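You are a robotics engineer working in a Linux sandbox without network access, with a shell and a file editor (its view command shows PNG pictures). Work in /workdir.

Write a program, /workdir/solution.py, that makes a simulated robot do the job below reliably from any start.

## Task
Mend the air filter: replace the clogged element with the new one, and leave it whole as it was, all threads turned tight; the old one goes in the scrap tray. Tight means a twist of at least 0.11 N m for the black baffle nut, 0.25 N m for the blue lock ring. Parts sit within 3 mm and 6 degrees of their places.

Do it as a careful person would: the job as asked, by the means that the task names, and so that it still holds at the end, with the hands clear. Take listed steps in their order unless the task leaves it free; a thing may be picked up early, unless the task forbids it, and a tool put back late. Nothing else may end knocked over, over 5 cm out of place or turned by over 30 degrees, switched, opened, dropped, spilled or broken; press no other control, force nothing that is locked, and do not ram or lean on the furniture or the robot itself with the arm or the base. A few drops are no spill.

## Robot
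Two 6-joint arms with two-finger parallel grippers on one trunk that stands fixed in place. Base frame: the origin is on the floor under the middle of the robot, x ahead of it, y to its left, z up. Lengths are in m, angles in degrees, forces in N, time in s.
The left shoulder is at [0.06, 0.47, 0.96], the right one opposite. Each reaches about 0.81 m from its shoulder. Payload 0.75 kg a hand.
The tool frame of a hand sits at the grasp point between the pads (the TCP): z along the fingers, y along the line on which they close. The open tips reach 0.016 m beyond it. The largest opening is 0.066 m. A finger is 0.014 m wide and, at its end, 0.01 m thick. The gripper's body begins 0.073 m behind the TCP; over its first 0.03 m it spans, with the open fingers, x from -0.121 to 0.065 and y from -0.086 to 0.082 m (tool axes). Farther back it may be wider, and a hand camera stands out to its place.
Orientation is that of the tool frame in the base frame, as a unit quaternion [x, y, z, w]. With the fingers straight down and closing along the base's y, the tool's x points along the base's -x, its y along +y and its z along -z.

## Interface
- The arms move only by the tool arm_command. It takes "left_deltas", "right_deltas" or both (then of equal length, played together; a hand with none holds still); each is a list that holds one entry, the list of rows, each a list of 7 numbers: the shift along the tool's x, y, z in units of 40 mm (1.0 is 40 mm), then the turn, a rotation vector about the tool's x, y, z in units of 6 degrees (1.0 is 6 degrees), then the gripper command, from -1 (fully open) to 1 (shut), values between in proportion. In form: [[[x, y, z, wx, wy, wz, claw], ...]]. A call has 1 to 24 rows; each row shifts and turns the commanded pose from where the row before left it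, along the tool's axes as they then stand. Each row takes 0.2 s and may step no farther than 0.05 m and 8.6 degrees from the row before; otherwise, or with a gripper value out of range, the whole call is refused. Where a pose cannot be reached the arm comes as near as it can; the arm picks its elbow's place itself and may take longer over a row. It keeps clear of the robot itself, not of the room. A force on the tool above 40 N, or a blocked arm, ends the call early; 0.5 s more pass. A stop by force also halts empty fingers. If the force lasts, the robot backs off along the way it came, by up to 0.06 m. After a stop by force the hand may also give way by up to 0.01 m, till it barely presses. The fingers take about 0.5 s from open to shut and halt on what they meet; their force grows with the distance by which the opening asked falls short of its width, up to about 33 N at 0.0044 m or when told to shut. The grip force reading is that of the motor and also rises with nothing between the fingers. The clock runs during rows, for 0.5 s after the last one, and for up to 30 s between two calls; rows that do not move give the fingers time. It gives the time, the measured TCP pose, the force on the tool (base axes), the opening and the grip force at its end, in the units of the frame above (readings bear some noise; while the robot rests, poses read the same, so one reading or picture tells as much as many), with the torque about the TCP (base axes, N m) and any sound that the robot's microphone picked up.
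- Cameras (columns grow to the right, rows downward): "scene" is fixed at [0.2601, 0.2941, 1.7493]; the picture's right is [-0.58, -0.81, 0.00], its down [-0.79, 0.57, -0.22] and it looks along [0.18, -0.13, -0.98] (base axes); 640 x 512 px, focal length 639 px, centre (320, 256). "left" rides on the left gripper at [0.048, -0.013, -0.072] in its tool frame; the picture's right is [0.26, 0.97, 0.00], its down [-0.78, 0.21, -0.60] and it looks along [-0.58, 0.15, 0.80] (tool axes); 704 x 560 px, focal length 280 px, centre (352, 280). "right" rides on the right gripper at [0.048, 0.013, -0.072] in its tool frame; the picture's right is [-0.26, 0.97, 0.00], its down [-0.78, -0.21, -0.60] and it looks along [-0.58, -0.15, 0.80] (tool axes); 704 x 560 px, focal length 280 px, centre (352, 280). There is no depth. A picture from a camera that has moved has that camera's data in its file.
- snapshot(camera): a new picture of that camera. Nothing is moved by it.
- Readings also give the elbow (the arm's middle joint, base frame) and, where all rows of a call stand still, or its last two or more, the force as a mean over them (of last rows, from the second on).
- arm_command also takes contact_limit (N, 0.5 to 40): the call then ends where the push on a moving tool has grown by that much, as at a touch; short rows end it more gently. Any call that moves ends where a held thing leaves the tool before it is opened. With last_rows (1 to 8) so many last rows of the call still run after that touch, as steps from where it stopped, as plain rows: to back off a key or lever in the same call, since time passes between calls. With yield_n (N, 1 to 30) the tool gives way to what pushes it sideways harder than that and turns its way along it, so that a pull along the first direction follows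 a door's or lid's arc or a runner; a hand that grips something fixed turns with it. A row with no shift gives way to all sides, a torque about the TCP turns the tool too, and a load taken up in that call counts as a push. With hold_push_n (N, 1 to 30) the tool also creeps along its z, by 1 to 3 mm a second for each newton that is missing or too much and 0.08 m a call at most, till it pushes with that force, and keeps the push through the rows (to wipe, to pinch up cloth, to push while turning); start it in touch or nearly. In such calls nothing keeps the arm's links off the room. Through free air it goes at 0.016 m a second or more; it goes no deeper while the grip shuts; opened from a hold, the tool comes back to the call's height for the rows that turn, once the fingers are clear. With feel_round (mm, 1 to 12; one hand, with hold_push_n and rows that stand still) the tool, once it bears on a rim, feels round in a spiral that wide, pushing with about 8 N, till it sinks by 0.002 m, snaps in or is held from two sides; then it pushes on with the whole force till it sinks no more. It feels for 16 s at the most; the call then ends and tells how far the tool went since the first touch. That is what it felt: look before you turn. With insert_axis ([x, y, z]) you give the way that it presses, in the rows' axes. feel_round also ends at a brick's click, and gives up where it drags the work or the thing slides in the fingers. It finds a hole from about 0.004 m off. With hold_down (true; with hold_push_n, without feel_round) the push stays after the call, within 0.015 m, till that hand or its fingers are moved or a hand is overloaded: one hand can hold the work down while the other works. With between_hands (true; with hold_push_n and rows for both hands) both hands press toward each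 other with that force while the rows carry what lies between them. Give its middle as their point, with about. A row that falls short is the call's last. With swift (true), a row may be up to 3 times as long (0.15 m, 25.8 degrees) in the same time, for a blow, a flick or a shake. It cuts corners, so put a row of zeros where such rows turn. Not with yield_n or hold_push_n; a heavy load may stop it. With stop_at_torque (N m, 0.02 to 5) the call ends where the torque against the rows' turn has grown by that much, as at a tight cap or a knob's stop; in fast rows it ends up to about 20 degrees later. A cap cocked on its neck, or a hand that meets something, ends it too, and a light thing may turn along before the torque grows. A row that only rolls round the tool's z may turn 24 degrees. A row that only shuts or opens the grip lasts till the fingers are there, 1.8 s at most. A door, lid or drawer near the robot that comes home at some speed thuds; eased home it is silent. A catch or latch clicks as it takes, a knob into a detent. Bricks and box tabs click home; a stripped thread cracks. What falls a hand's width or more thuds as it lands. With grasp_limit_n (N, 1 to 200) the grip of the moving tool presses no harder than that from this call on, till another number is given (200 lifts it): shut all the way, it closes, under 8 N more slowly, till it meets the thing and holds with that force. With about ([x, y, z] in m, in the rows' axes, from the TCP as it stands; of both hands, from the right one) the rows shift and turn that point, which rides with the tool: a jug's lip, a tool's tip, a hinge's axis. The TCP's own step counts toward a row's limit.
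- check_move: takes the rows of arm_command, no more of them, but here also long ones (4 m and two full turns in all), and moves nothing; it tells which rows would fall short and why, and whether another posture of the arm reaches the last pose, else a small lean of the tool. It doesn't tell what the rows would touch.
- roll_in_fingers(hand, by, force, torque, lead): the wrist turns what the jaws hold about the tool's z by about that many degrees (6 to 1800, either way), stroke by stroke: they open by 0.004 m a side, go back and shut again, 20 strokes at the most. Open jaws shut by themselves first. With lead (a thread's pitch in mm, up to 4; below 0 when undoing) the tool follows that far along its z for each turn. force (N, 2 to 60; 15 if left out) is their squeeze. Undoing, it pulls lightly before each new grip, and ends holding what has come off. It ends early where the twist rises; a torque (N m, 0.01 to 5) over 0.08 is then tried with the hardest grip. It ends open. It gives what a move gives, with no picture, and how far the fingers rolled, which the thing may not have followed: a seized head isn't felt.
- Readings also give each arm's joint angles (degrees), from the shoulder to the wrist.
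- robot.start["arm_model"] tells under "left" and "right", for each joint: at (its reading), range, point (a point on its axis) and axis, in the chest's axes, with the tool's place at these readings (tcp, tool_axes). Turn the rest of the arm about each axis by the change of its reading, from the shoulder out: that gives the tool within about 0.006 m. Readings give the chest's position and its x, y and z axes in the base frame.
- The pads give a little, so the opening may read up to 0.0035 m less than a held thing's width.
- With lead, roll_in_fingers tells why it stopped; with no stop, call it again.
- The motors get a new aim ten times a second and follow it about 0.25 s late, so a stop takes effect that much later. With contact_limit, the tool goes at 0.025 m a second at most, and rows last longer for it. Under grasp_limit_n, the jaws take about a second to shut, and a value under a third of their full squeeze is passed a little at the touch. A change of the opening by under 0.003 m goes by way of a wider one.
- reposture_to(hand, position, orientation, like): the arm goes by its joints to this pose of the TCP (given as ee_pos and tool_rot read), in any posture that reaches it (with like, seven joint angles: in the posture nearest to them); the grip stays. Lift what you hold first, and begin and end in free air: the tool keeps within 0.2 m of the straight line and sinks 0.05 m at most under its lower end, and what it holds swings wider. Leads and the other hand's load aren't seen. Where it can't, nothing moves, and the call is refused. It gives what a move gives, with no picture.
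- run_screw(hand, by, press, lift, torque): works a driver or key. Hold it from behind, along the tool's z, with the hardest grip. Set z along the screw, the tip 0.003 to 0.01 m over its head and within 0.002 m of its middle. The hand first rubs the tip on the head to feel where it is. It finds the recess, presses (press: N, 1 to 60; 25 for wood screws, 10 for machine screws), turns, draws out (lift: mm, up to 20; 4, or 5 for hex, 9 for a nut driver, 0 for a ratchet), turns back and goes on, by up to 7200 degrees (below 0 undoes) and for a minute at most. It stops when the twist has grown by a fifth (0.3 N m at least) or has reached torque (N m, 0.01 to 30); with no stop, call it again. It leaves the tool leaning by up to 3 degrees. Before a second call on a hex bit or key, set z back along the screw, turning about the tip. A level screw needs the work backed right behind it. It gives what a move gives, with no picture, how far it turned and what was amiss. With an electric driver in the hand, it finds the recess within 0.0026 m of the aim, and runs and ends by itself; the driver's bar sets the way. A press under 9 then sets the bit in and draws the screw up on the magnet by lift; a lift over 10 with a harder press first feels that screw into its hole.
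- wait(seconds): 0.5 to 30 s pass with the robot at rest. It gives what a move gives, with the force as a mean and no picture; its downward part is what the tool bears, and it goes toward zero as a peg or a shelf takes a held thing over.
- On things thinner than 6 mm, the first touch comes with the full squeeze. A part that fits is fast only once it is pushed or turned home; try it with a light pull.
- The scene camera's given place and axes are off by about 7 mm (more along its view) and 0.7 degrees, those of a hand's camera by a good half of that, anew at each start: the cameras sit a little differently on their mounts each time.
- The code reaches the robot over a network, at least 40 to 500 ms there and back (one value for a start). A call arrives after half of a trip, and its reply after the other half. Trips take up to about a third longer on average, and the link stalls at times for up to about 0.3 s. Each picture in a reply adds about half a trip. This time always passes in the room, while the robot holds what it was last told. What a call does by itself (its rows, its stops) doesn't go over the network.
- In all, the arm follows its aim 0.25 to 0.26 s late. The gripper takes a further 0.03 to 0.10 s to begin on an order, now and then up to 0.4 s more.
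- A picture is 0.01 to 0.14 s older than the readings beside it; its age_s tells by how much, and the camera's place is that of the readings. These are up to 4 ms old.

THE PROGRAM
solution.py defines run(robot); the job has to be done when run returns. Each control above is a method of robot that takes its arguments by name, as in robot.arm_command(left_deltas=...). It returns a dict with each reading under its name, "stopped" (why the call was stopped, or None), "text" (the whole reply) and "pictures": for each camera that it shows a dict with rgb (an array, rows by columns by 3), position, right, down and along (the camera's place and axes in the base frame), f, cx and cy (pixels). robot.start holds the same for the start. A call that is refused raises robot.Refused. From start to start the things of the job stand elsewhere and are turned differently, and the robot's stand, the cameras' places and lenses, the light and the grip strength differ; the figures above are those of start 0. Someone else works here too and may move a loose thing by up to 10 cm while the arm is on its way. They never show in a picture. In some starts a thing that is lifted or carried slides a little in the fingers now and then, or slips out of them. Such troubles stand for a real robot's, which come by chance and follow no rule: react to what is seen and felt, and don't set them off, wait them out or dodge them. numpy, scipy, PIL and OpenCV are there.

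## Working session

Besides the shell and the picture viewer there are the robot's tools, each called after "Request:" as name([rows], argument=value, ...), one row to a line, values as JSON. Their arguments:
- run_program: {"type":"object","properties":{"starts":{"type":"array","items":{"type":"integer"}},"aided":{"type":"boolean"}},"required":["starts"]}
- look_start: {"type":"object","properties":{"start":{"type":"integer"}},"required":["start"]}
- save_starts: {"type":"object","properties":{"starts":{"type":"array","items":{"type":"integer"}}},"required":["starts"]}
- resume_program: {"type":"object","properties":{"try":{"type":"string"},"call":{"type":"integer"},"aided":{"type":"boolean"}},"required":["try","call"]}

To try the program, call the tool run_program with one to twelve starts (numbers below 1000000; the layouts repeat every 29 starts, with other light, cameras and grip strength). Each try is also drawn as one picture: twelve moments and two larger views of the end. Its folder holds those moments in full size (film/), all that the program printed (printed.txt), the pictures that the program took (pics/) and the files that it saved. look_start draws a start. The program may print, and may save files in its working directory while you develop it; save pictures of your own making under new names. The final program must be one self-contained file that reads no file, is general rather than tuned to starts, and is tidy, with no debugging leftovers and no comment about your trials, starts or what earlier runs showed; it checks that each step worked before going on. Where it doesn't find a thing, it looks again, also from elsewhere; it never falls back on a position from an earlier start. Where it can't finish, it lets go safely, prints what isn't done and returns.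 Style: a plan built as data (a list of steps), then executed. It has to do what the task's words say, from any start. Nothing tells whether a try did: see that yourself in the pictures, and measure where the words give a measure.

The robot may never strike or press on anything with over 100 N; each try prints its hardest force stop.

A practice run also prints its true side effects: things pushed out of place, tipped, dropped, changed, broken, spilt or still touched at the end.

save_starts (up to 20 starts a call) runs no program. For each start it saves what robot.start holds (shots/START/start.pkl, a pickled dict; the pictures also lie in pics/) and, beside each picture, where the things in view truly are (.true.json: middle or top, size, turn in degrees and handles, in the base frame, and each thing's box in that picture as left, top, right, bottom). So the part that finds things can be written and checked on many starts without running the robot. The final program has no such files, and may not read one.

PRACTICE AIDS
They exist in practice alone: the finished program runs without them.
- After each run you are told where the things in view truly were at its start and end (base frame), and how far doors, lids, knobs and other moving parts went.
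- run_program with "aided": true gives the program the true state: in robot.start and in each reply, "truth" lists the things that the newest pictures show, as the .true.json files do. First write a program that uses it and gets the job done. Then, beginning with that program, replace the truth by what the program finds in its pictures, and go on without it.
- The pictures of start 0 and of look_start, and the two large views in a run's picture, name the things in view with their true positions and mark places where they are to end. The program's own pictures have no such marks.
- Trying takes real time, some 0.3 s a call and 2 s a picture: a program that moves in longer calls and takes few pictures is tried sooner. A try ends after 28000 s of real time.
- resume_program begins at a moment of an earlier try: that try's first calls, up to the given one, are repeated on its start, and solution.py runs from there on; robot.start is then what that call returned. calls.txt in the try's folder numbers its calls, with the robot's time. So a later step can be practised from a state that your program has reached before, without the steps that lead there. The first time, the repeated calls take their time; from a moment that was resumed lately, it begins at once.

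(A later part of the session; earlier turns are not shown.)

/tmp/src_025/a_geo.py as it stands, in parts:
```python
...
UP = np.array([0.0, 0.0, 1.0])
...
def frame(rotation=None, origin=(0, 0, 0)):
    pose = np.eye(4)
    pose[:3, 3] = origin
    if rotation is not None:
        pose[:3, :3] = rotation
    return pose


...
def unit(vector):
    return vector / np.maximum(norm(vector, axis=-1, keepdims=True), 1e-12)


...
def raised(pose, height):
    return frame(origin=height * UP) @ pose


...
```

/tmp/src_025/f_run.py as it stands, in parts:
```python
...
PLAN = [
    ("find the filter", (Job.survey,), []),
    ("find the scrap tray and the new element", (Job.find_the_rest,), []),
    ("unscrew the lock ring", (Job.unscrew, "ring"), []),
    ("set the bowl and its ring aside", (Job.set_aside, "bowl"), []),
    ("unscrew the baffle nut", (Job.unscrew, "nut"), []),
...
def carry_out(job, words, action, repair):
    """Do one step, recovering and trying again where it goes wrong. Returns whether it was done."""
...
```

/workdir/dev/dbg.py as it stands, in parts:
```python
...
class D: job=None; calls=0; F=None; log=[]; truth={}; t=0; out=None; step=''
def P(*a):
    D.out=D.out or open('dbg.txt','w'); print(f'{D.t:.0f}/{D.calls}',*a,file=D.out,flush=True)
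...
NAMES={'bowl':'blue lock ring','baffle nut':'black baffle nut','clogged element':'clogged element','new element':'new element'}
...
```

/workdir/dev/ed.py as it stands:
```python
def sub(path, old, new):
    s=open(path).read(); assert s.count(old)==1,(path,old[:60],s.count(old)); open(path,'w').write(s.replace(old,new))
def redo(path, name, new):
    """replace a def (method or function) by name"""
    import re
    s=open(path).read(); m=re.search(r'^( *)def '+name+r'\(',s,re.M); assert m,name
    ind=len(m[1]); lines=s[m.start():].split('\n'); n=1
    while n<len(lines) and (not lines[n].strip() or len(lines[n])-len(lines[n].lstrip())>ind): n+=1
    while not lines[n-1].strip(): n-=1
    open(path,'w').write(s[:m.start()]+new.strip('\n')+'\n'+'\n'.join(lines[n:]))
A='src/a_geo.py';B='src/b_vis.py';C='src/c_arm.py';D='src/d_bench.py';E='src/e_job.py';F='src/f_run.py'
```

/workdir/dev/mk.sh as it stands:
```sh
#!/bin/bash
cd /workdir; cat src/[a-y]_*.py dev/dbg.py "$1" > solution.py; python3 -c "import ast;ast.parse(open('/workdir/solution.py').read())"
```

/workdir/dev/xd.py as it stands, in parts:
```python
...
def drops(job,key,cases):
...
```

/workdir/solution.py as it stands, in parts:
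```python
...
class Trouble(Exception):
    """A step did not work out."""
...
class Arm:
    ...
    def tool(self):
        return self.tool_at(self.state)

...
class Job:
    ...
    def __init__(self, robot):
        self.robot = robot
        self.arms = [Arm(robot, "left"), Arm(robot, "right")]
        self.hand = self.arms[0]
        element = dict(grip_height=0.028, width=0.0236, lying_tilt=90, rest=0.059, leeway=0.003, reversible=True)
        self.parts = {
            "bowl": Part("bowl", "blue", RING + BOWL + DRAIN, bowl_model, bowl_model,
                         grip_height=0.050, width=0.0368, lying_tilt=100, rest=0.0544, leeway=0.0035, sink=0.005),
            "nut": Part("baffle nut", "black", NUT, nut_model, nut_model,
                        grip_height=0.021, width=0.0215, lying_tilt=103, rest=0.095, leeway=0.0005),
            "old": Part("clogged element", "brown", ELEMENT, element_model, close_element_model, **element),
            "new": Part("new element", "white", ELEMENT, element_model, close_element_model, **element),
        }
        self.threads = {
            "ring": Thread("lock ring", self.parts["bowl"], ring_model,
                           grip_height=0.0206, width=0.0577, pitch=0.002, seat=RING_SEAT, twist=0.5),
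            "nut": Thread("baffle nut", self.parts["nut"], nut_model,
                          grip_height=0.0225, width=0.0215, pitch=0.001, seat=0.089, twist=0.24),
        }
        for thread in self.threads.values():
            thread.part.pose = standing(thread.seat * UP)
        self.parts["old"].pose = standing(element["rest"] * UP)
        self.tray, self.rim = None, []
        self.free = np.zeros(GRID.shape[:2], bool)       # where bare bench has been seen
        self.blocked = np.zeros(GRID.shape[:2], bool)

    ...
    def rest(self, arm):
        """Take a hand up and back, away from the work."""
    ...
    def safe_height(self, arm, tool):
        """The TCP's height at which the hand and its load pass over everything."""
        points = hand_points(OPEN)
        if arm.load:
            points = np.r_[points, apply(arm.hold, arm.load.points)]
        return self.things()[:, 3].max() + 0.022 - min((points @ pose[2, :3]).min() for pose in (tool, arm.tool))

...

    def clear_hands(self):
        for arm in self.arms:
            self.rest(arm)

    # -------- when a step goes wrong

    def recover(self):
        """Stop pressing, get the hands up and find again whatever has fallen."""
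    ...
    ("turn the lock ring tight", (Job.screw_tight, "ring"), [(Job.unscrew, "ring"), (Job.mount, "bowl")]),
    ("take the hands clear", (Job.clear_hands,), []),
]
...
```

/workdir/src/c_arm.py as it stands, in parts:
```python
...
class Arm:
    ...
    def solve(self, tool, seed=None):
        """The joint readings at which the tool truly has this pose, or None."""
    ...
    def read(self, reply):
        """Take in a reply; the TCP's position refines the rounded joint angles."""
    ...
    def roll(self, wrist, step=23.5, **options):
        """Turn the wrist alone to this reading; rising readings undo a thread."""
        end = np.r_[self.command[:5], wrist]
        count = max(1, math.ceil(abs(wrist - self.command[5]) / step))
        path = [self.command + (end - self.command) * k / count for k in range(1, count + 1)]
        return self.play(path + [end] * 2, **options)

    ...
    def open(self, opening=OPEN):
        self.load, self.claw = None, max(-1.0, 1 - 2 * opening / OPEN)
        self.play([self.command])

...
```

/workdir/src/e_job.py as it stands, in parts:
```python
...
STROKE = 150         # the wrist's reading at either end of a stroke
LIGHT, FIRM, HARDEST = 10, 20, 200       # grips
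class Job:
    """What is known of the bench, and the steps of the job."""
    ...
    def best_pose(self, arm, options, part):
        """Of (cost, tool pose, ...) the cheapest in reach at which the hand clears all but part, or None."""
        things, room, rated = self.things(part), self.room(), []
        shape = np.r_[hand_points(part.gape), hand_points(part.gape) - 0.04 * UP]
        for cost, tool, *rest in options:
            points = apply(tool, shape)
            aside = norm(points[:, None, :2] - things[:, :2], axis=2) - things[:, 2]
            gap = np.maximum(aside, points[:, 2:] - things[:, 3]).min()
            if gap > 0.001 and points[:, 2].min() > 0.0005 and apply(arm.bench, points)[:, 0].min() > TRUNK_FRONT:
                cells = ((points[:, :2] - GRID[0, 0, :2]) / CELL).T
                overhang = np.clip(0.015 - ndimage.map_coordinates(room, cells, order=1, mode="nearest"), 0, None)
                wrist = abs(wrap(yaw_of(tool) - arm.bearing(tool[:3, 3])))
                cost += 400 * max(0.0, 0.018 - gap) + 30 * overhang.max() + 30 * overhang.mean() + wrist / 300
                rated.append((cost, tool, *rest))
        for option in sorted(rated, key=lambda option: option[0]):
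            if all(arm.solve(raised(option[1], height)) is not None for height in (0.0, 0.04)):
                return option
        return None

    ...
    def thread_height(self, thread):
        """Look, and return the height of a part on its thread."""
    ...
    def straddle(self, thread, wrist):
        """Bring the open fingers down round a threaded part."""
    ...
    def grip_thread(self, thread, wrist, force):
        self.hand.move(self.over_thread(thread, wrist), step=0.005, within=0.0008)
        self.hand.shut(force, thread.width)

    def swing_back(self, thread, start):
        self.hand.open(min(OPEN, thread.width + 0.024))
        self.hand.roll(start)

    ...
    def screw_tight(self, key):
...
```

View /tmp/m.png

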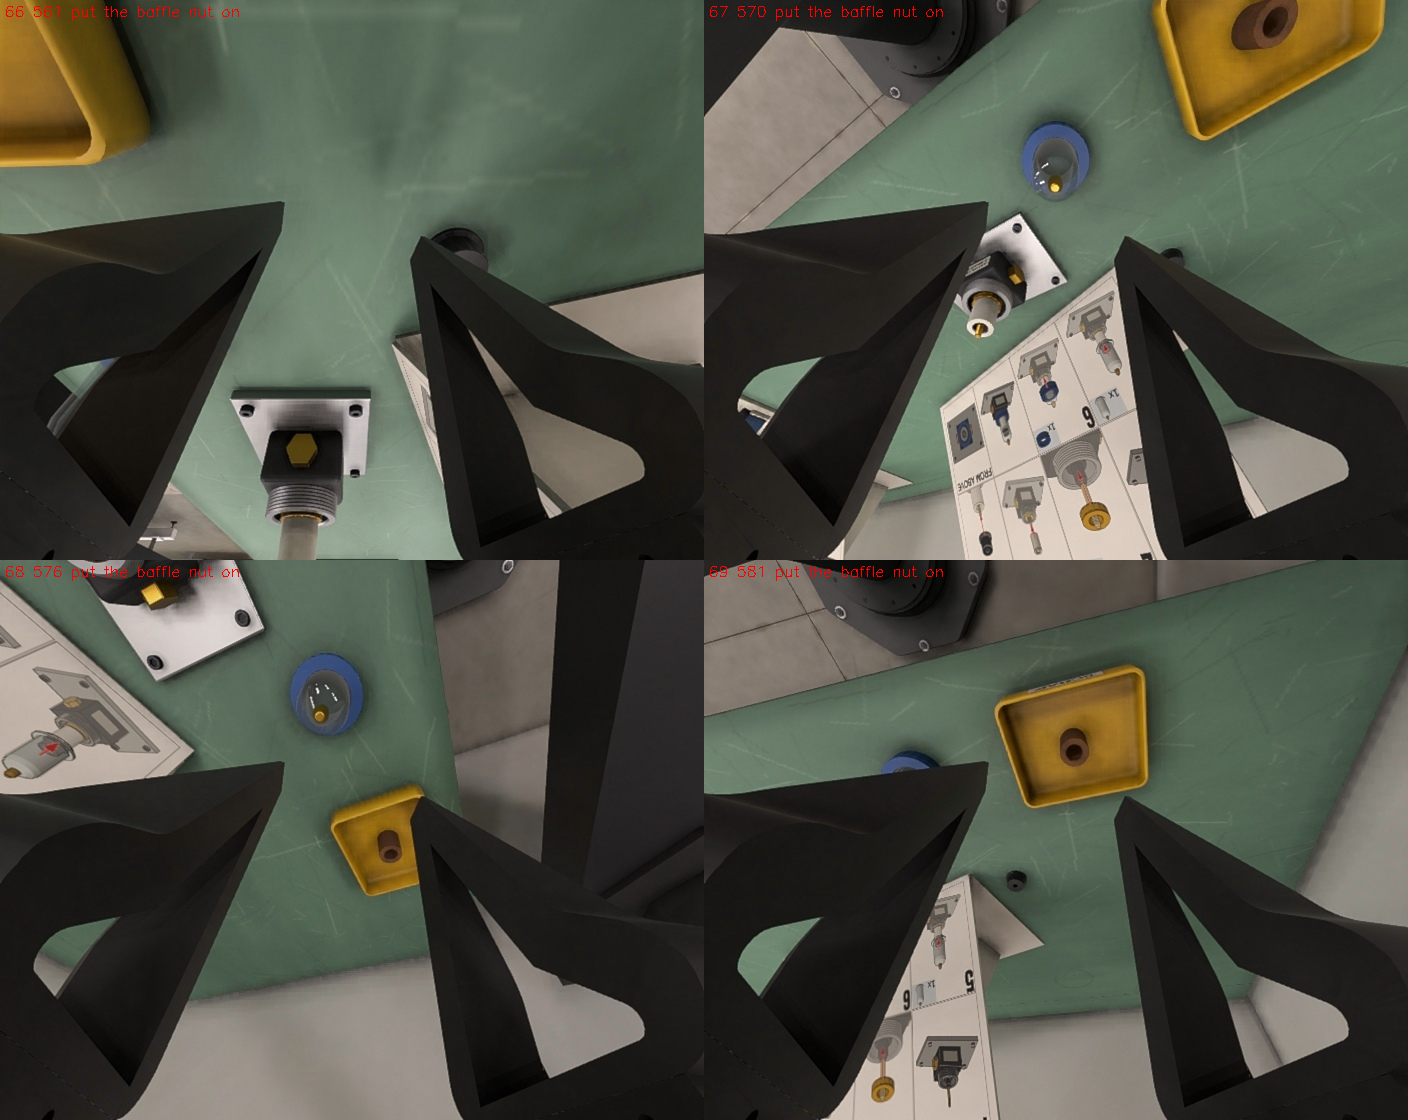

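```bash
cd /workdir; for r in 008_start19 009_start15; do echo == $r; grep -i -B14 -A3 crack runs/$r/printed.txt | cut -c1-200 | head -40; done
```

```text
== 008_start19
5  rel [-0.9, 1.5, 199.4] lean [-0.1, 0.0] q6 0.2 lag [0.2, 1.3, -0.7, -0.1, 0.4, -0.4] op 66.1 0.1 F [-10.6, 12.0, -3.3] Tz 0.02  
True [48.2, -9.5, -71.1]
   look True 1.00 198 jump [-1.3, -6.9, -3.2] ring [-0.5, 0.1, 48.3] 0.86 60
   look True 1.00 193 jump [-0.5, 0.1, 0.4] ring [-0.1, -0.0, 48.6] 0.84 59
   look True 0.99 177 jump [-0.1, 0.2, 0.1] ring [-0.3, 0.6, 47.1] 0.91 64
   look True 1.00 219 jump [0.2, 0.1, 0.4] ring [0.6, 0.3, 49.4] 0.96 67
   look True 1.00 203 jump [0.2, -0.4, 0.1] ring [0.4, 0.2, 49.4] 0.90 63
   look True 1.00 162 jump [0.0, 0.2, -0.5] ring [0.2, 0.3, 49.2] 0.86 60
   look True 1.00 153 jump [-0.1, 0.6, -0.3] ring [0.2, 0.3, 49.0] 0.82 50
42  rel [-1.7, 1.7, 68.5] lean [0.1, 0.4] q6 -152.3 lag [0.2, 1.2, 0.3, 0.2, 0.3, 0.2] op 66.1 0.0 F [-2.8, 1.6, 2.7] Tz 0.03  
44 grip rel [-2.7, 1.5, 67.7] lean [0.1, 0.6] q6 -152.2 lag [0.2, 1.2, 0.3, -0.0, 0.3, 0.1] op 57.5 17.6 F [0.5, -0.9, 3.5] Tz 0.0  
46 crack rel [-2.7, 0.9, 67.8] lean [-0.0, 0.7] q6 -140.6 lag [0.2, 1.1, 0.4, -0.1, 0.3, 0.8] op 57.5 18.1 F [0.7, -3.0, 3.9] Tz -0.16  
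49 rolled rel [-0.4, 2.9, 68.7] lean [0.1, 0.6] q6 149.7 lag [-0.1, 1.1, 0.6, 0.1, -0.0, 0.5] op 56.9 17.3 F [1.4, -1.3, 5.3] Tz -0.05  
   look True 1.00 151 jump [-0.1, -1.1, 0.7] ring [-0.0, 0.1, 50.3] 0.82 49
54 back rel [-1.6, 3.8, 65.7] lean [0.5, 0.8] q6 -149.3 lag [-0.1, 0.8, 0.4, 0.2, -0.0, -0.5] op 66.0 0.0 F [1.3, -0.6, 2.9] Tz -0.03  
    truth blue lock ring [0.415, 0.08, 0.798] yaw 100.0 tilt 0 [0.79, 0.807]
    truth clear filter bowl [0.415, 0.08, 0.831] yaw -90.0 tilt 0 [0.792, 0.871]
62 grip rel [-0.1, -0.5, 70.5] lean [-0.4, 0.4] q6 -155.3 lag [0.2, 1.1, -0.4, 0.0, 0.2, 0.1] op 57.4 17.4 F [-6.9, 5.6, 2.4] Tz -0.09  
64 crack rel [0.0, -0.4, 70.6] lean [-0.2, 0.6] q6 -140.5 lag [0.1, 0.9, 0.0, 0.0, -0.2, 0.5] op 57.4 17.4 F [0.2, 0.0, 7.4] Tz -0.09  
67 rolled rel [0.1, -0.2, 71.0] lean [-0.1, 0.6] q6 149.1 lag [0.1, 0.9, 0.0, 0.0, -0.3, 0.9] op 57.4 18.2 F [-11.4, 10.1, 3.4] Tz -0.1  
   look True 1.00 145 jump [0.4, 0.1, 0.0] ring [-0.0, 0.2, 52.0] 0.84 51
72 back rel [2.3, -0.2, 70.4] lean [-0.3, 0.2] q6 -149.2 lag [0.0, 0.8, 0.1, 0.1, -0.0, -0.8] op 66.0 0.0 F [2.8, -2.2, 1.2] Tz -0.04  
    truth blue lock ring [0.415, 0.08, 0.8] yaw 45.0 tilt 0 [0.792, 0.809]
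    truth clear filter bowl [0.415, 0.08, 0.831] yaw -90.0 tilt 0 [0.792, 0.871]
76 grip rel [-0.9, 0.2, 72.7] lean [0.1, -0.2] q6 -153.4 lag [-0.0, -1.1, 0.3, -0.0, 0.2, -0.2] op 57.8 18.7 F [10.5, -10.0, -0.8] Tz 0.0  
77 crack rel [-1.0, -0.2, 73.0] lean [0.1, -0.3] q6 -140.5 lag [0.0, -1.1, 0.3, -0.0, 0.3, 0.2] op 57.8 18.4 F [7.9, -9.1, -0.6] Tz -0.11  
81 rolled rel [0.1, 1.0, 74.4] lean [0.3, -0.4] q6 149.0 lag [-0.1, -1.0, 0.4, 0.2, -0.0, 0.7] op 57.8 18.4 F [2.4, -2.6, 0.6] Tz -0.09  
   look True 1.00 154 jump [0.1, 0.1, -0.1] ring [0.0, 0.3, 53.6] 0.79 49
85 back rel [-0.5, 0.1, 75.0] lean [-0.0, -0.2] q6 -149.3 lag [-0.1, -0.9, 0.3, -0.1, 0.1, -1.0] op 66.3 0.1 F [6.1, -8.0, -2.8] Tz -0.01  
    truth blue lock ring [0.415, 0.08, 0.802] yaw -13.0 tilt 0 [0.793, 0.81]
    truth clear filter bowl [0.415, 0.08, 0.831] yaw -90.0 tilt 0 [0.792, 0.871]
88 grip rel [1.0, -0.2, 72.9] lean [0.1, 0.3] q6 -153.2 lag [0.1, 0.9, 0.1, 0.2, -0.2, -0.2] op 57.9 17.7 F [-10.3, 10.9, 2.1] Tz 0.01  
90 crack rel [1.0, -0.1, 73.0] lean [0.1, 0.3] q6 -140.6 lag [0.1, 0.9, 0.1, 0.2, -0.3, 0.3] op 57.9 18.2 F [-10.8, 10.7, 2.3] Tz -0.06  
94 rolled rel [1.1, -1.0, 73.5] lean [-0.0, 0.3] q6 149.1 lag [0.1, 0.8, 0.2, 0.1, -0.3, 0.6] op 57.9 18.2 F [-6.0, 6.5, 3.2] Tz 0.0  
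   look True 1.00 145 jump [0.2, 0.5, -0.1] ring [0.1, 0.1, 54.1] 0.74 45
98 back rel [2.4, -1.4, 72.6] lean [-0.4, 0.0] q6 -149.7 lag [0.1, 0.8, 0.1, 0.1, 0.3, -0.6] op 65.9 0.1 F [4.1, -3.7, 2.7] Tz 0.0  
    truth blue lock ring [0.415, 0.08, 0.802] yaw -71.0 tilt 0 [0.794, 0.811]
    truth clear filter bowl [0.415, 0.08, 0.831] yaw -90.0 tilt 0 [0.792, 0.871]
102 grip rel [-0.9, 0.8, 74.6] lean [0.5, -0.2] q6 -153.6 lag [-0.0, -1.1, 0.3, 0.0, 0.1, -0.3] op 56.9 17.6 F [7.4, -7.1, 0.6] Tz 0.04  
103 crack rel [-1.5, 0.6, 75.1] lean [0.5, -0.1] q6 -140.3 lag [0.0, -1.1, 0.3, 0.0, -0.0, 0.1] op 56.9 17.3 F [5.5, -6.1, -0.6] Tz -0.03  
== 009_start15
7  rel [-0.8, 0.2, 198.0] lean [0.4, -0.2] q6 0.1 n 0 lag [0.1, -0.0, -0.1, 0.4, 0.1, -0.0] op 65.8 0.1 F [-7.1, 7.8, -4.1] Tz -0.01  
True [52.5, -13.8, -80.3]
   look a True 0.96 191 jump [-0.3, -4.0, -0.5]
   look a True 1.00 193 jump [-0.2, -0.4, 0.4]
19  rel [-0.6, 0.4, 169.3] lean [0.2, 0.2] q6 71.4 n 4 lag [-0.0, 0.0, -0.1, -0.1, 0.0, -0.0] op 65.8 0.1 F [6.6, -8.9, 1.2] Tz 0.03  
   look a True 0.94 164 jump [-0.8, -0.1, 0.2]
31  rel [-1.8, -0.9, 171.1] lean [0.1, -0.0] q6 -69.0 n 4 lag [0.0, 0.0, 0.0, 0.0, -0.1, -0.1] op 65.8 0.1 F [-5.8, 7.3, -3.6] Tz 0.0  
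   look a True 1.00 227 jump [-0.5, 0.1, 0.6]
43  rel [-2.9, 0.9, 147.4] lean [0.7, 0.3] q6 -150.2 n 4 lag [0.0, -0.1, -0.1, -0.0, -0.1, 0.1] op 65.8 0.0 F [2.1, -1.7, -0.2] Tz 0.08  
   look a True 1.00 187 jump [0.2, 0.1, 0.1]
52  rel [-0.1, -1.5, 90.3] lean [-0.2, 0.0] q6 -150.8 n 4 lag [0.0, -0.0, 0.1, -0.1, 0.0, -0.1] op 65.8 0.0 F [8.0, -9.4, -0.3] Tz 0.0  
   look a True 1.00 160 jump [0.4, -0.1, 0.2]
60  rel [-0.0, -0.4, 70.9] lean [-0.1, 0.0] q6 -150.4 n 3 lag [0.0, 0.0, 0.0, -0.0, -0.0, 0.0] op 65.8 0.1 F [0.8, -1.7, -1.8] Tz -0.03  
62 grip rel [0.3, -0.1, 70.9] lean [-0.0, -0.0] q6 -150.3 n 3 lag [-0.0, 0.0, 0.0, 0.1, -0.0, -0.1] op 57.8 15.7 F [5.5, -6.5, -0.4] Tz 0.04  
63 crack rel [0.3, -0.1, 70.9] lean [0.0, -0.1] q6 -140.2 n 3 lag [0.0, 0.1, -0.1, 0.2, 0.1, 0.4] op 57.8 16.5 F [0.7, -1.5, 0.2] Tz -0.11  
67 rolled rel [0.7, -0.0, 72.1] lean [-0.0, -0.2] q6 149.3 n 3 lag [-0.0, 0.2, -0.0, 0.2, -0.1, 0.9] op 57.8 16.7 F [6.5, -8.1, 5.5] Tz -0.08  
   look ring True 1.00 157 jump [-0.4, -0.1, -0.3]
    truth blue lock ring [0.415, 0.08, 0.799] yaw -150.0 tilt 0 [0.79, 0.807]
71 back rel [1.1, -1.4, 73.9] lean [-0.2, -0.3] q6 -149.2 n 3 lag [-0.0, 0.2, 0.3, -0.0, -0.2, -0.6] op 66.2 0.0 F [3.8, -4.4, 0.3] Tz -0.03  
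79 grip rel [-0.3, -0.1, 73.1] lean [-0.2, 0.0] q6 -149.3 n 2 lag [-0.1, 0.0, 0.0, -0.2, -0.2, 0.3] op 56.9 15.8 F [-1.3, -0.3, 0.6] Tz 0.02  
81 crack rel [-0.4, -0.3, 73.1] lean [-0.1, -0.1] q6 -140.0 n 2 lag [-0.0, 0.0, 0.0, -0.1, -0.1, 0.1] op 56.9 16.1 F [-6.5, 6.2, -0.5] Tz -0.01  
84 rolled rel [0.3, 0.2, 74.3] lean [0.0, -0.1] q6 149.3 n 2 lag [-0.1, 0.1, 0.2, 0.0, -0.4, 0.8] op 56.8 16.3 F [1.7, -2.0, 5.0] Tz -0.05  
   look ring True 1.00 164 jump [-0.1, 0.1, 0.3]
    truth blue lock ring [0.415, 0.08, 0.801] yaw 149.0 tilt 0 [0.792, 0.809]
89 back rel [-0.2, -0.4, 74.2] lean [-0.2, 0.0] q6 -149.1 n 2 lag [-0.1, 0.1, 0.1, -0.2, -0.2, -0.8] op 65.9 0.0 F [-5.8, 6.2, -1.0] Tz 0.05  
97 grip rel [0.5, -0.1, 73.5] lean [-0.1, -0.1] q6 -149.3 n 2 lag [-0.1, 0.2, -0.3, -0.0, 0.4, 0.1] op 57.8 18.1 F [3.8, -4.2, 0.8] Tz 0.04  
98 crack rel [0.5, -0.2, 73.5] lean [-0.1, -0.1] q6 -140.5 n 2 lag [-0.1, 0.1, -0.2, -0.0, 0.3, 0.7] op 57.8 18.5 F [-6.6, 6.5, 0.6] Tz -0.07  
102 rolled rel [0.2, -0.3, 74.8] lean [0.1, -0.1] q6 149.2 n 2 lag [0.0, 0.2, -0.0, 0.1, -0.0, 1.0] op 57.8 17.7 F [4.4, -4.6, 4.4] Tz 0.01  
   look ring True 1.00 162 jump [0.4, -0.1, -0.1]
    truth blue lock ring [0.415, 0.08, 0.802] yaw 88.0 tilt 0 [0.794, 0.811]
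106 back rel [-0.2, -0.8, 74.4] lean [-0.2, 0.1] q6 -149.4 n 2 lag [0.0, 0.2, -0.1, -0.2, 0.1, -0.4] op 66.4 0.0 F [-1.9, 1.2, -1.8] Tz 0.05  
111 grip rel [-0.8, 0.3, 74.5] lean [-0.1, 0.1] q6 -148.8 n 0 lag [-0.0, 0.0, -0.1, -0.0, -0.1, 0.1] op 57.3 16.1 F [5.5, -4.6, 1.7] Tz 0.01  
113 crack rel [-0.5, 0.4, 74.7] lean [0.0, -0.0] q6 -139.8 n 0 lag [0.0, 0.0, -0.1, 0.1, -0.1, 0.0] op 57.3 16.1 F [-5.2, 5.7, 0.7] Tz 0.01  
116 rolled rel [0.7, 1.0, 75.1] lean [-0.1, 0.0] q6 149.5 n 0 lag [-0.2, 0.1, -0.0, 0.0, -0.1, 0.7] op 57.3 16.4 F [0.6, -0.2, -0.4] Tz 0.02  
   look ring True 0.99 160 jump [-0.2, -0.1, 0.2]
    truth blue lock ring [0.415, 0.08, 0.802] yaw 26.0 tilt 0 [0.794, 0.811]
--
163 set rel [-119.0, 30.2, 49.3] lean [-0.0, -0.1] q6 3.1 n 0 lag [-0.1, -0.1, 0.0, 0.0, 0.1, 0.3] op 36.9 16.5 F [1.6, -3.9, -1.1] Tz -0.03  
   look bowl set True 0.89 97 jump [0.3, 0.0, 0.1]
    truth blue lock ring [0.295, 0.11, 0.748] yaw 18.0 tilt 0 [0.74, 0.757]
```

```bash
cd /workdir; python3 - <<'EOF'
exec(open('dev/ed.py').read())
sub(E,'''            if all(arm.solve(raised(option[1], height)) is not None for height in (0.0, 0.04)):
''','''            margins = 0.005 * unit(option[1][:3, 3] - arm.shoulder), 0.04 * UP
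            if all(arm.solve(frame(origin=margin) @ option[1]) is not None for margin in margins):
''')
EOF
cat dev/xd.py > dev/x6.py; cat >> dev/x6.py <<'EOF'

def over(job,key):
    t=job.threads[key]; arm=job.hand; name=NAMES[t.part.name]
    job.straddle(t,STROKE); job.thread_height(t); job.grip_thread(t,STROKE,HARDEST); out=[]
    for k in range(44):
        try: arm.roll(arm.command[5]-2.5)
        except Trouble: break
        tq=arm.reply['left_ft_torque'][2]; out.append(str(tq))
        if k%2: job.robot.snapshot(camera='left'); out.append('(%d)'%D.truth[name]['yaw'])
    P('OVER',key,' '.join(out)); job.swing_back(t,0); job.thread_height(t)
    job.grip_thread(t,-60,HARDEST); out=[]
    for k in range(40):
        arm.roll(arm.command[5]+2.5); out.append(str(arm.reply['left_ft_torque'][2]))
        if k%2: job.robot.snapshot(camera='left'); out.append('(%d)'%D.truth[name]['yaw'])
    P('BACK',key,' '.join(out)); job.swing_back(t,0); job.screw_tight(key)
ORDER={(315,80):[.06,.035,.045,.07],(365,130):[.04,.012,.06,.025],(465,130):[.08,.04,.06,.09]}
def exp(job):
    order=ORDER.get(tuple(int(round(v*200))*5 for v in D.F))
    if not order:
        for k,step in enumerate(PLAN0[2:-1],2):
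            assert carry_out(job,*step)
            if k in (9,11): over(job,step[1][1])
        return
    for step in PLAN0[2:3]: assert carry_out(job,*step)
    try: drops(job,'bowl',[('side',r) for r in order])
    except Quit: P('QUIT')
_hunt=Job.hunt
def hunt(job,*a):
    try: return _hunt(job,*a)
    except Trouble: raise Quit
Job.hunt=hunt
Job.exp=exp; PLAN0=PLAN[:]
PLAN[2:]=[('exp',(exp,),[])]
Job.let_go=lambda job:None
ATTEMPTS=3
EOF
dev/mk.sh dev/x6.py
```

```text
(no output)
```

Request:
run_program(starts=[204,205,12,123,206], aided=true)

```text
start 204: the program ran to its end; ended at 1520 s after 785 calls; force stops 1, the hardest at 55 N; side effects: none; picture: runs/027_start204/film.png
truly, at the start (base frame, m): yellow swirl ring middle [0.415, 0.08, 0.796], turned -90.0 degrees; new element middle [0.521, -0.148, 0.755], turned -175.0 degrees; clear filter bowl middle [0.415, 0.08, 0.831], turned -90.0 degrees; black baffle nut middle [0.415, 0.08, 0.836], turned -90.0 degrees; blue lock ring middle [0.415, 0.08, 0.797], turned -90.0 degrees; clogged element middle [0.415, 0.08, 0.814], turned -90.0 degrees; filter scrap top [0.378, 0.295, 0.744], turned -73.0 degrees; scrap tray middle [0.378, 0.295, 0.754], turned -73.0 degrees; leaflet middle [0.659, 0.03, 0.873], turned -89.0 degrees
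truly, at the end (base frame, m): yellow swirl ring middle [0.415, 0.08, 0.796], turned -90.0 degrees; new element middle [0.415, 0.08, 0.814], turned -175.0 degrees; clear filter bowl middle [0.415, 0.08, 0.831], turned -90.0 degrees; black baffle nut middle [0.415, 0.08, 0.836], turned -11.0 degrees; blue lock ring middle [0.415, 0.08, 0.797], turned 40.0 degrees; clogged element middle [0.379, 0.293, 0.759], turned -60.0 degrees; filter scrap top [0.378, 0.295, 0.744], turned -73.0 degrees; scrap tray middle [0.378, 0.295, 0.754], turned -73.0 degrees; leaflet middle [0.659, 0.03, 0.873], turned -89.0 degrees; green abrasive flap middle [0.381, -0.494, 0.766], turned 0.0 degrees; blue abrasive flap middle [0.445, -0.494, 0.766], turned 0.0 degrees; blue abrasive flap middle [0.381, -0.54, 0.766], turned 0.0 degrees; red abrasive flap middle [0.445, -0.54, 0.766], turned 0.0 degrees; red abrasive flap middle [0.381, -0.586, 0.766], turned 0.0 degrees; red abrasive flap middle [0.509, -0.494, 0.766], turned 0.0 degrees; cream flap holder middle [0.445, -0.54, 0.747], turned -90.0 degrees
The filter is mended and the clogged element is in the scrap tray.

start 205: the program ran to its end; ended at 3461 s after 2211 calls; force stops 5, the hardest at 52 N; side effects: none; picture: runs/027_start205/film.png
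truly, at the start (base frame, m): yellow swirl ring middle [0.465, 0.08, 0.796], turned -90.0 degrees; new element middle [0.349, 0.185, 0.755], turned -29.0 degrees; clear filter bowl middle [0.465, 0.08, 0.831], turned -90.0 degrees; black baffle nut middle [0.465, 0.08, 0.836], turned -90.0 degrees; blue lock ring middle [0.465, 0.08, 0.797], turned -90.0 degrees; clogged element middle [0.465, 0.08, 0.814], turned -90.0 degrees; filter scrap top [0.407, 0.304, 0.744], turned -105.0 degrees; scrap tray middle [0.407, 0.304, 0.754], turned -105.0 degrees
truly, at the end (base frame, m): yellow swirl ring middle [0.465, 0.08, 0.796], turned -90.0 degrees; new element middle [0.465, 0.08, 0.814], turned -29.0 degrees; clear filter bowl middle [0.465, 0.08, 0.831], turned -94.0 degrees; black baffle nut middle [0.465, 0.08, 0.836], turned -83.0 degrees; blue lock ring middle [0.465, 0.08, 0.797], turned -109.0 degrees; clogged element middle [0.411, 0.304, 0.759], turned -75.0 degrees; filter scrap top [0.407, 0.304, 0.744], turned -105.0 degrees; scrap tray middle [0.407, 0.304, 0.754], turned -105.0 degrees; green abrasive flap middle [0.431, -0.494, 0.766], turned 0.0 degrees; blue abrasive flap middle [0.431, -0.54, 0.766], turned 0.0 degrees; blue abrasive flap middle [0.495, -0.494, 0.766], turned 0.0 degrees; red abrasive flap middle [0.495, -0.54, 0.766], turned 0.0 degrees; red abrasive flap middle [0.431, -0.586, 0.766], turned 0.0 degrees; cream flap holder middle [0.495, -0.54, 0.747], turned -90.0 degrees; red abrasive flap middle [0.559, -0.494, 0.766], turned 0.0 degrees; green abrasive flap middle [0.495, -0.586, 0.766], turned 0.0 degrees
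Trying to exp: the left arm was stopped (stopped in row 5 (left hand): the force on the tool passed its limit at 52 N (the readings are from after the stop); the commanded pose is now the measured one).
Trying to exp: the left arm was stopped (stopped in row 4 (left hand): the force on the tool passed its limit at 46 N (the readings are from after the stop); the commanded pose is now the measured one).
The filter is mended and the clogged element is in the scrap tray.

start 12: the program ran to its end; ended at 197 s after 112 calls; force stops 0; side effects: none; picture: runs/027_start12/film.png
truly, at the start (base frame, m): yellow swirl ring middle [0.315, 0.08, 0.796], turned -90.0 degrees; new element middle [0.407, 0.06, 0.755], turned 43.0 degrees; clear filter bowl middle [0.315, 0.08, 0.831], turned -90.0 degrees; black baffle nut middle [0.315, 0.08, 0.836], turned -90.0 degrees; blue lock ring middle [0.315, 0.08, 0.797], turned -90.0 degrees; clogged element middle [0.315, 0.08, 0.814], turned -90.0 degrees; filter scrap top [0.376, 0.272, 0.744], turned -70.0 degrees; leaflet middle [0.642, -0.049, 0.873], turned -108.0 degrees; scrap tray middle [0.376, 0.272, 0.754], turned -70.0 degrees
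truly, at the end (base frame, m): yellow swirl ring middle [0.315, 0.08, 0.796], turned -90.0 degrees; new element middle [0.407, 0.06, 0.755], turned 43.0 degrees; clear filter bowl middle [0.445, 0.119, 0.763], turned -82.0 degrees; black baffle nut middle [0.315, 0.08, 0.836], turned -90.0 degrees; blue lock ring middle [0.434, 0.12, 0.768], turned -107.0 degrees; clogged element middle [0.315, 0.08, 0.814], turned -90.0 degrees; filter scrap top [0.376, 0.272, 0.744], turned -70.0 degrees; blue abrasive flap middle [0.345, -0.494, 0.766], turned 0.0 degrees; red abrasive flap middle [0.409, -0.494, 0.766], turned 0.0 degrees; green abrasive flap middle [0.281, -0.494, 0.766], turned 0.0 degrees; red abrasive flap middle [0.345, -0.54, 0.766], turned 0.0 degrees; blue abrasive flap middle [0.409, -0.54, 0.766], turned 0.0 degrees; scrap tray middle [0.376, 0.272, 0.754], turned -70.0 degrees; blue abrasive flap middle [0.281, -0.54, 0.766], turned 0.0 degrees; cream flap holder middle [0.345, -0.54, 0.747], turned -90.0 degrees; green abrasive flap middle [0.345, -0.586, 0.766], turned 0.0 degrees
Trying to fetch: neither hand can reach the bowl.
Trying to fetch: neither hand can reach the bowl.
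Trying to fetch: neither hand can reach the bowl.
The filter is mended and the clogged element is in the scrap tray.

start 123: the program ran to its end; ended at 850 s after 464 calls; force stops 0; side effects: none; picture: runs/027_start123/film.png
truly, at the start (base frame, m): yellow swirl ring middle [0.365, 0.13, 0.796], turned -90.0 degrees; new element middle [0.416, -0.126, 0.755], turned 41.0 degrees; clear filter bowl middle [0.365, 0.13, 0.831], turned -90.0 degrees; black baffle nut middle [0.365, 0.13, 0.836], turned -90.0 degrees; blue lock ring middle [0.365, 0.13, 0.797], turned -90.0 degrees; clogged element middle [0.365, 0.13, 0.814], turned -90.0 degrees; filter scrap top [0.379, 0.403, 0.744], turned -88.0 degrees; scrap tray middle [0.379, 0.403, 0.754], turned -88.0 degrees; leaflet middle [0.71, 0.033, 0.873], turned -107.0 degrees
truly, at the end (base frame, m): yellow swirl ring middle [0.365, 0.13, 0.796], turned -90.0 degrees; new element middle [0.416, -0.126, 0.755], turned 41.0 degrees; clear filter bowl middle [0.491, 0.238, 0.766], turned -21.0 degrees; black baffle nut middle [0.365, 0.13, 0.836], turned -90.0 degrees; blue lock ring middle [0.491, 0.241, 0.766], turned -91.0 degrees; clogged element middle [0.365, 0.13, 0.814], turned -90.0 degrees; filter scrap top [0.379, 0.403, 0.744], turned -88.0 degrees; green abrasive flap middle [0.331, -0.444, 0.766], turned 0.0 degrees; blue abrasive flap middle [0.395, -0.444, 0.766], turned 0.0 degrees; blue abrasive flap middle [0.331, -0.49, 0.766], turned 0.0 degrees; red abrasive flap middle [0.395, -0.49, 0.766], turned 0.0 degrees; red abrasive flap middle [0.459, -0.444, 0.766], turned 0.0 degrees; red abrasive flap middle [0.331, -0.536, 0.766], turned 0.0 degrees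; green abrasive flap middle [0.395, -0.536, 0.766], turned 0.0 degrees; blue abrasive flap middle [0.459, -0.49, 0.766], turned 0.0 degrees; cream flap holder middle [0.395, -0.49, 0.747], turned -90.0 degrees
Trying to fetch: the bowl could not be taken up.
Trying to fetch: the bowl could not be taken up.
Trying to fetch: the bowl could not be taken up.
The filter is mended and the clogged element is in the scrap tray.

start 206: the program ran to its end; ended at 485 s after 219 calls; force stops 0; side effects: none; picture: runs/027_start206/film.png
truly, at the start (base frame, m): yellow swirl ring middle [0.465, 0.13, 0.796], turned -90.0 degrees; new element middle [0.353, -0.074, 0.755], turned -121.0 degrees; clear filter bowl middle [0.465, 0.13, 0.831], turned -90.0 degrees; black baffle nut middle [0.465, 0.13, 0.836], turned -90.0 degrees; blue lock ring middle [0.465, 0.13, 0.797], turned -90.0 degrees; clogged element middle [0.465, 0.13, 0.814], turned -90.0 degrees; filter scrap top [0.371, 0.384, 0.744], turned -84.0 degrees; scrap tray middle [0.371, 0.384, 0.754], turned -84.0 degrees
truly, at the end (base frame, m): yellow swirl ring middle [0.465, 0.13, 0.796], turned -90.0 degrees; new element middle [0.353, -0.074, 0.755], turned -121.0 degrees; clear filter bowl middle [0.575, 0.227, 0.762], turned -127.0 degrees; black baffle nut middle [0.465, 0.13, 0.836], turned -90.0 degrees; blue lock ring middle [0.558, 0.243, 0.769], turned 164.0 degrees; clogged element middle [0.465, 0.13, 0.814], turned -90.0 degrees; filter scrap top [0.371, 0.384, 0.744], turned -84.0 degrees; scrap tray middle [0.371, 0.384, 0.754], turned -84.0 degrees; blue abrasive flap middle [0.495, -0.444, 0.766], turned 0.0 degrees; green abrasive flap middle [0.431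, -0.444, 0.766], turned 0.0 degrees; blue abrasive flap middle [0.431, -0.49, 0.766], turned 0.0 degrees; cream flap holder middle [0.495, -0.49, 0.747], turned -90.0 degrees; leaflet middle [0.792, 0.104, 0.873], turned -74.0 degrees
The filter is mended and the clogged element is in the scrap tray.
```

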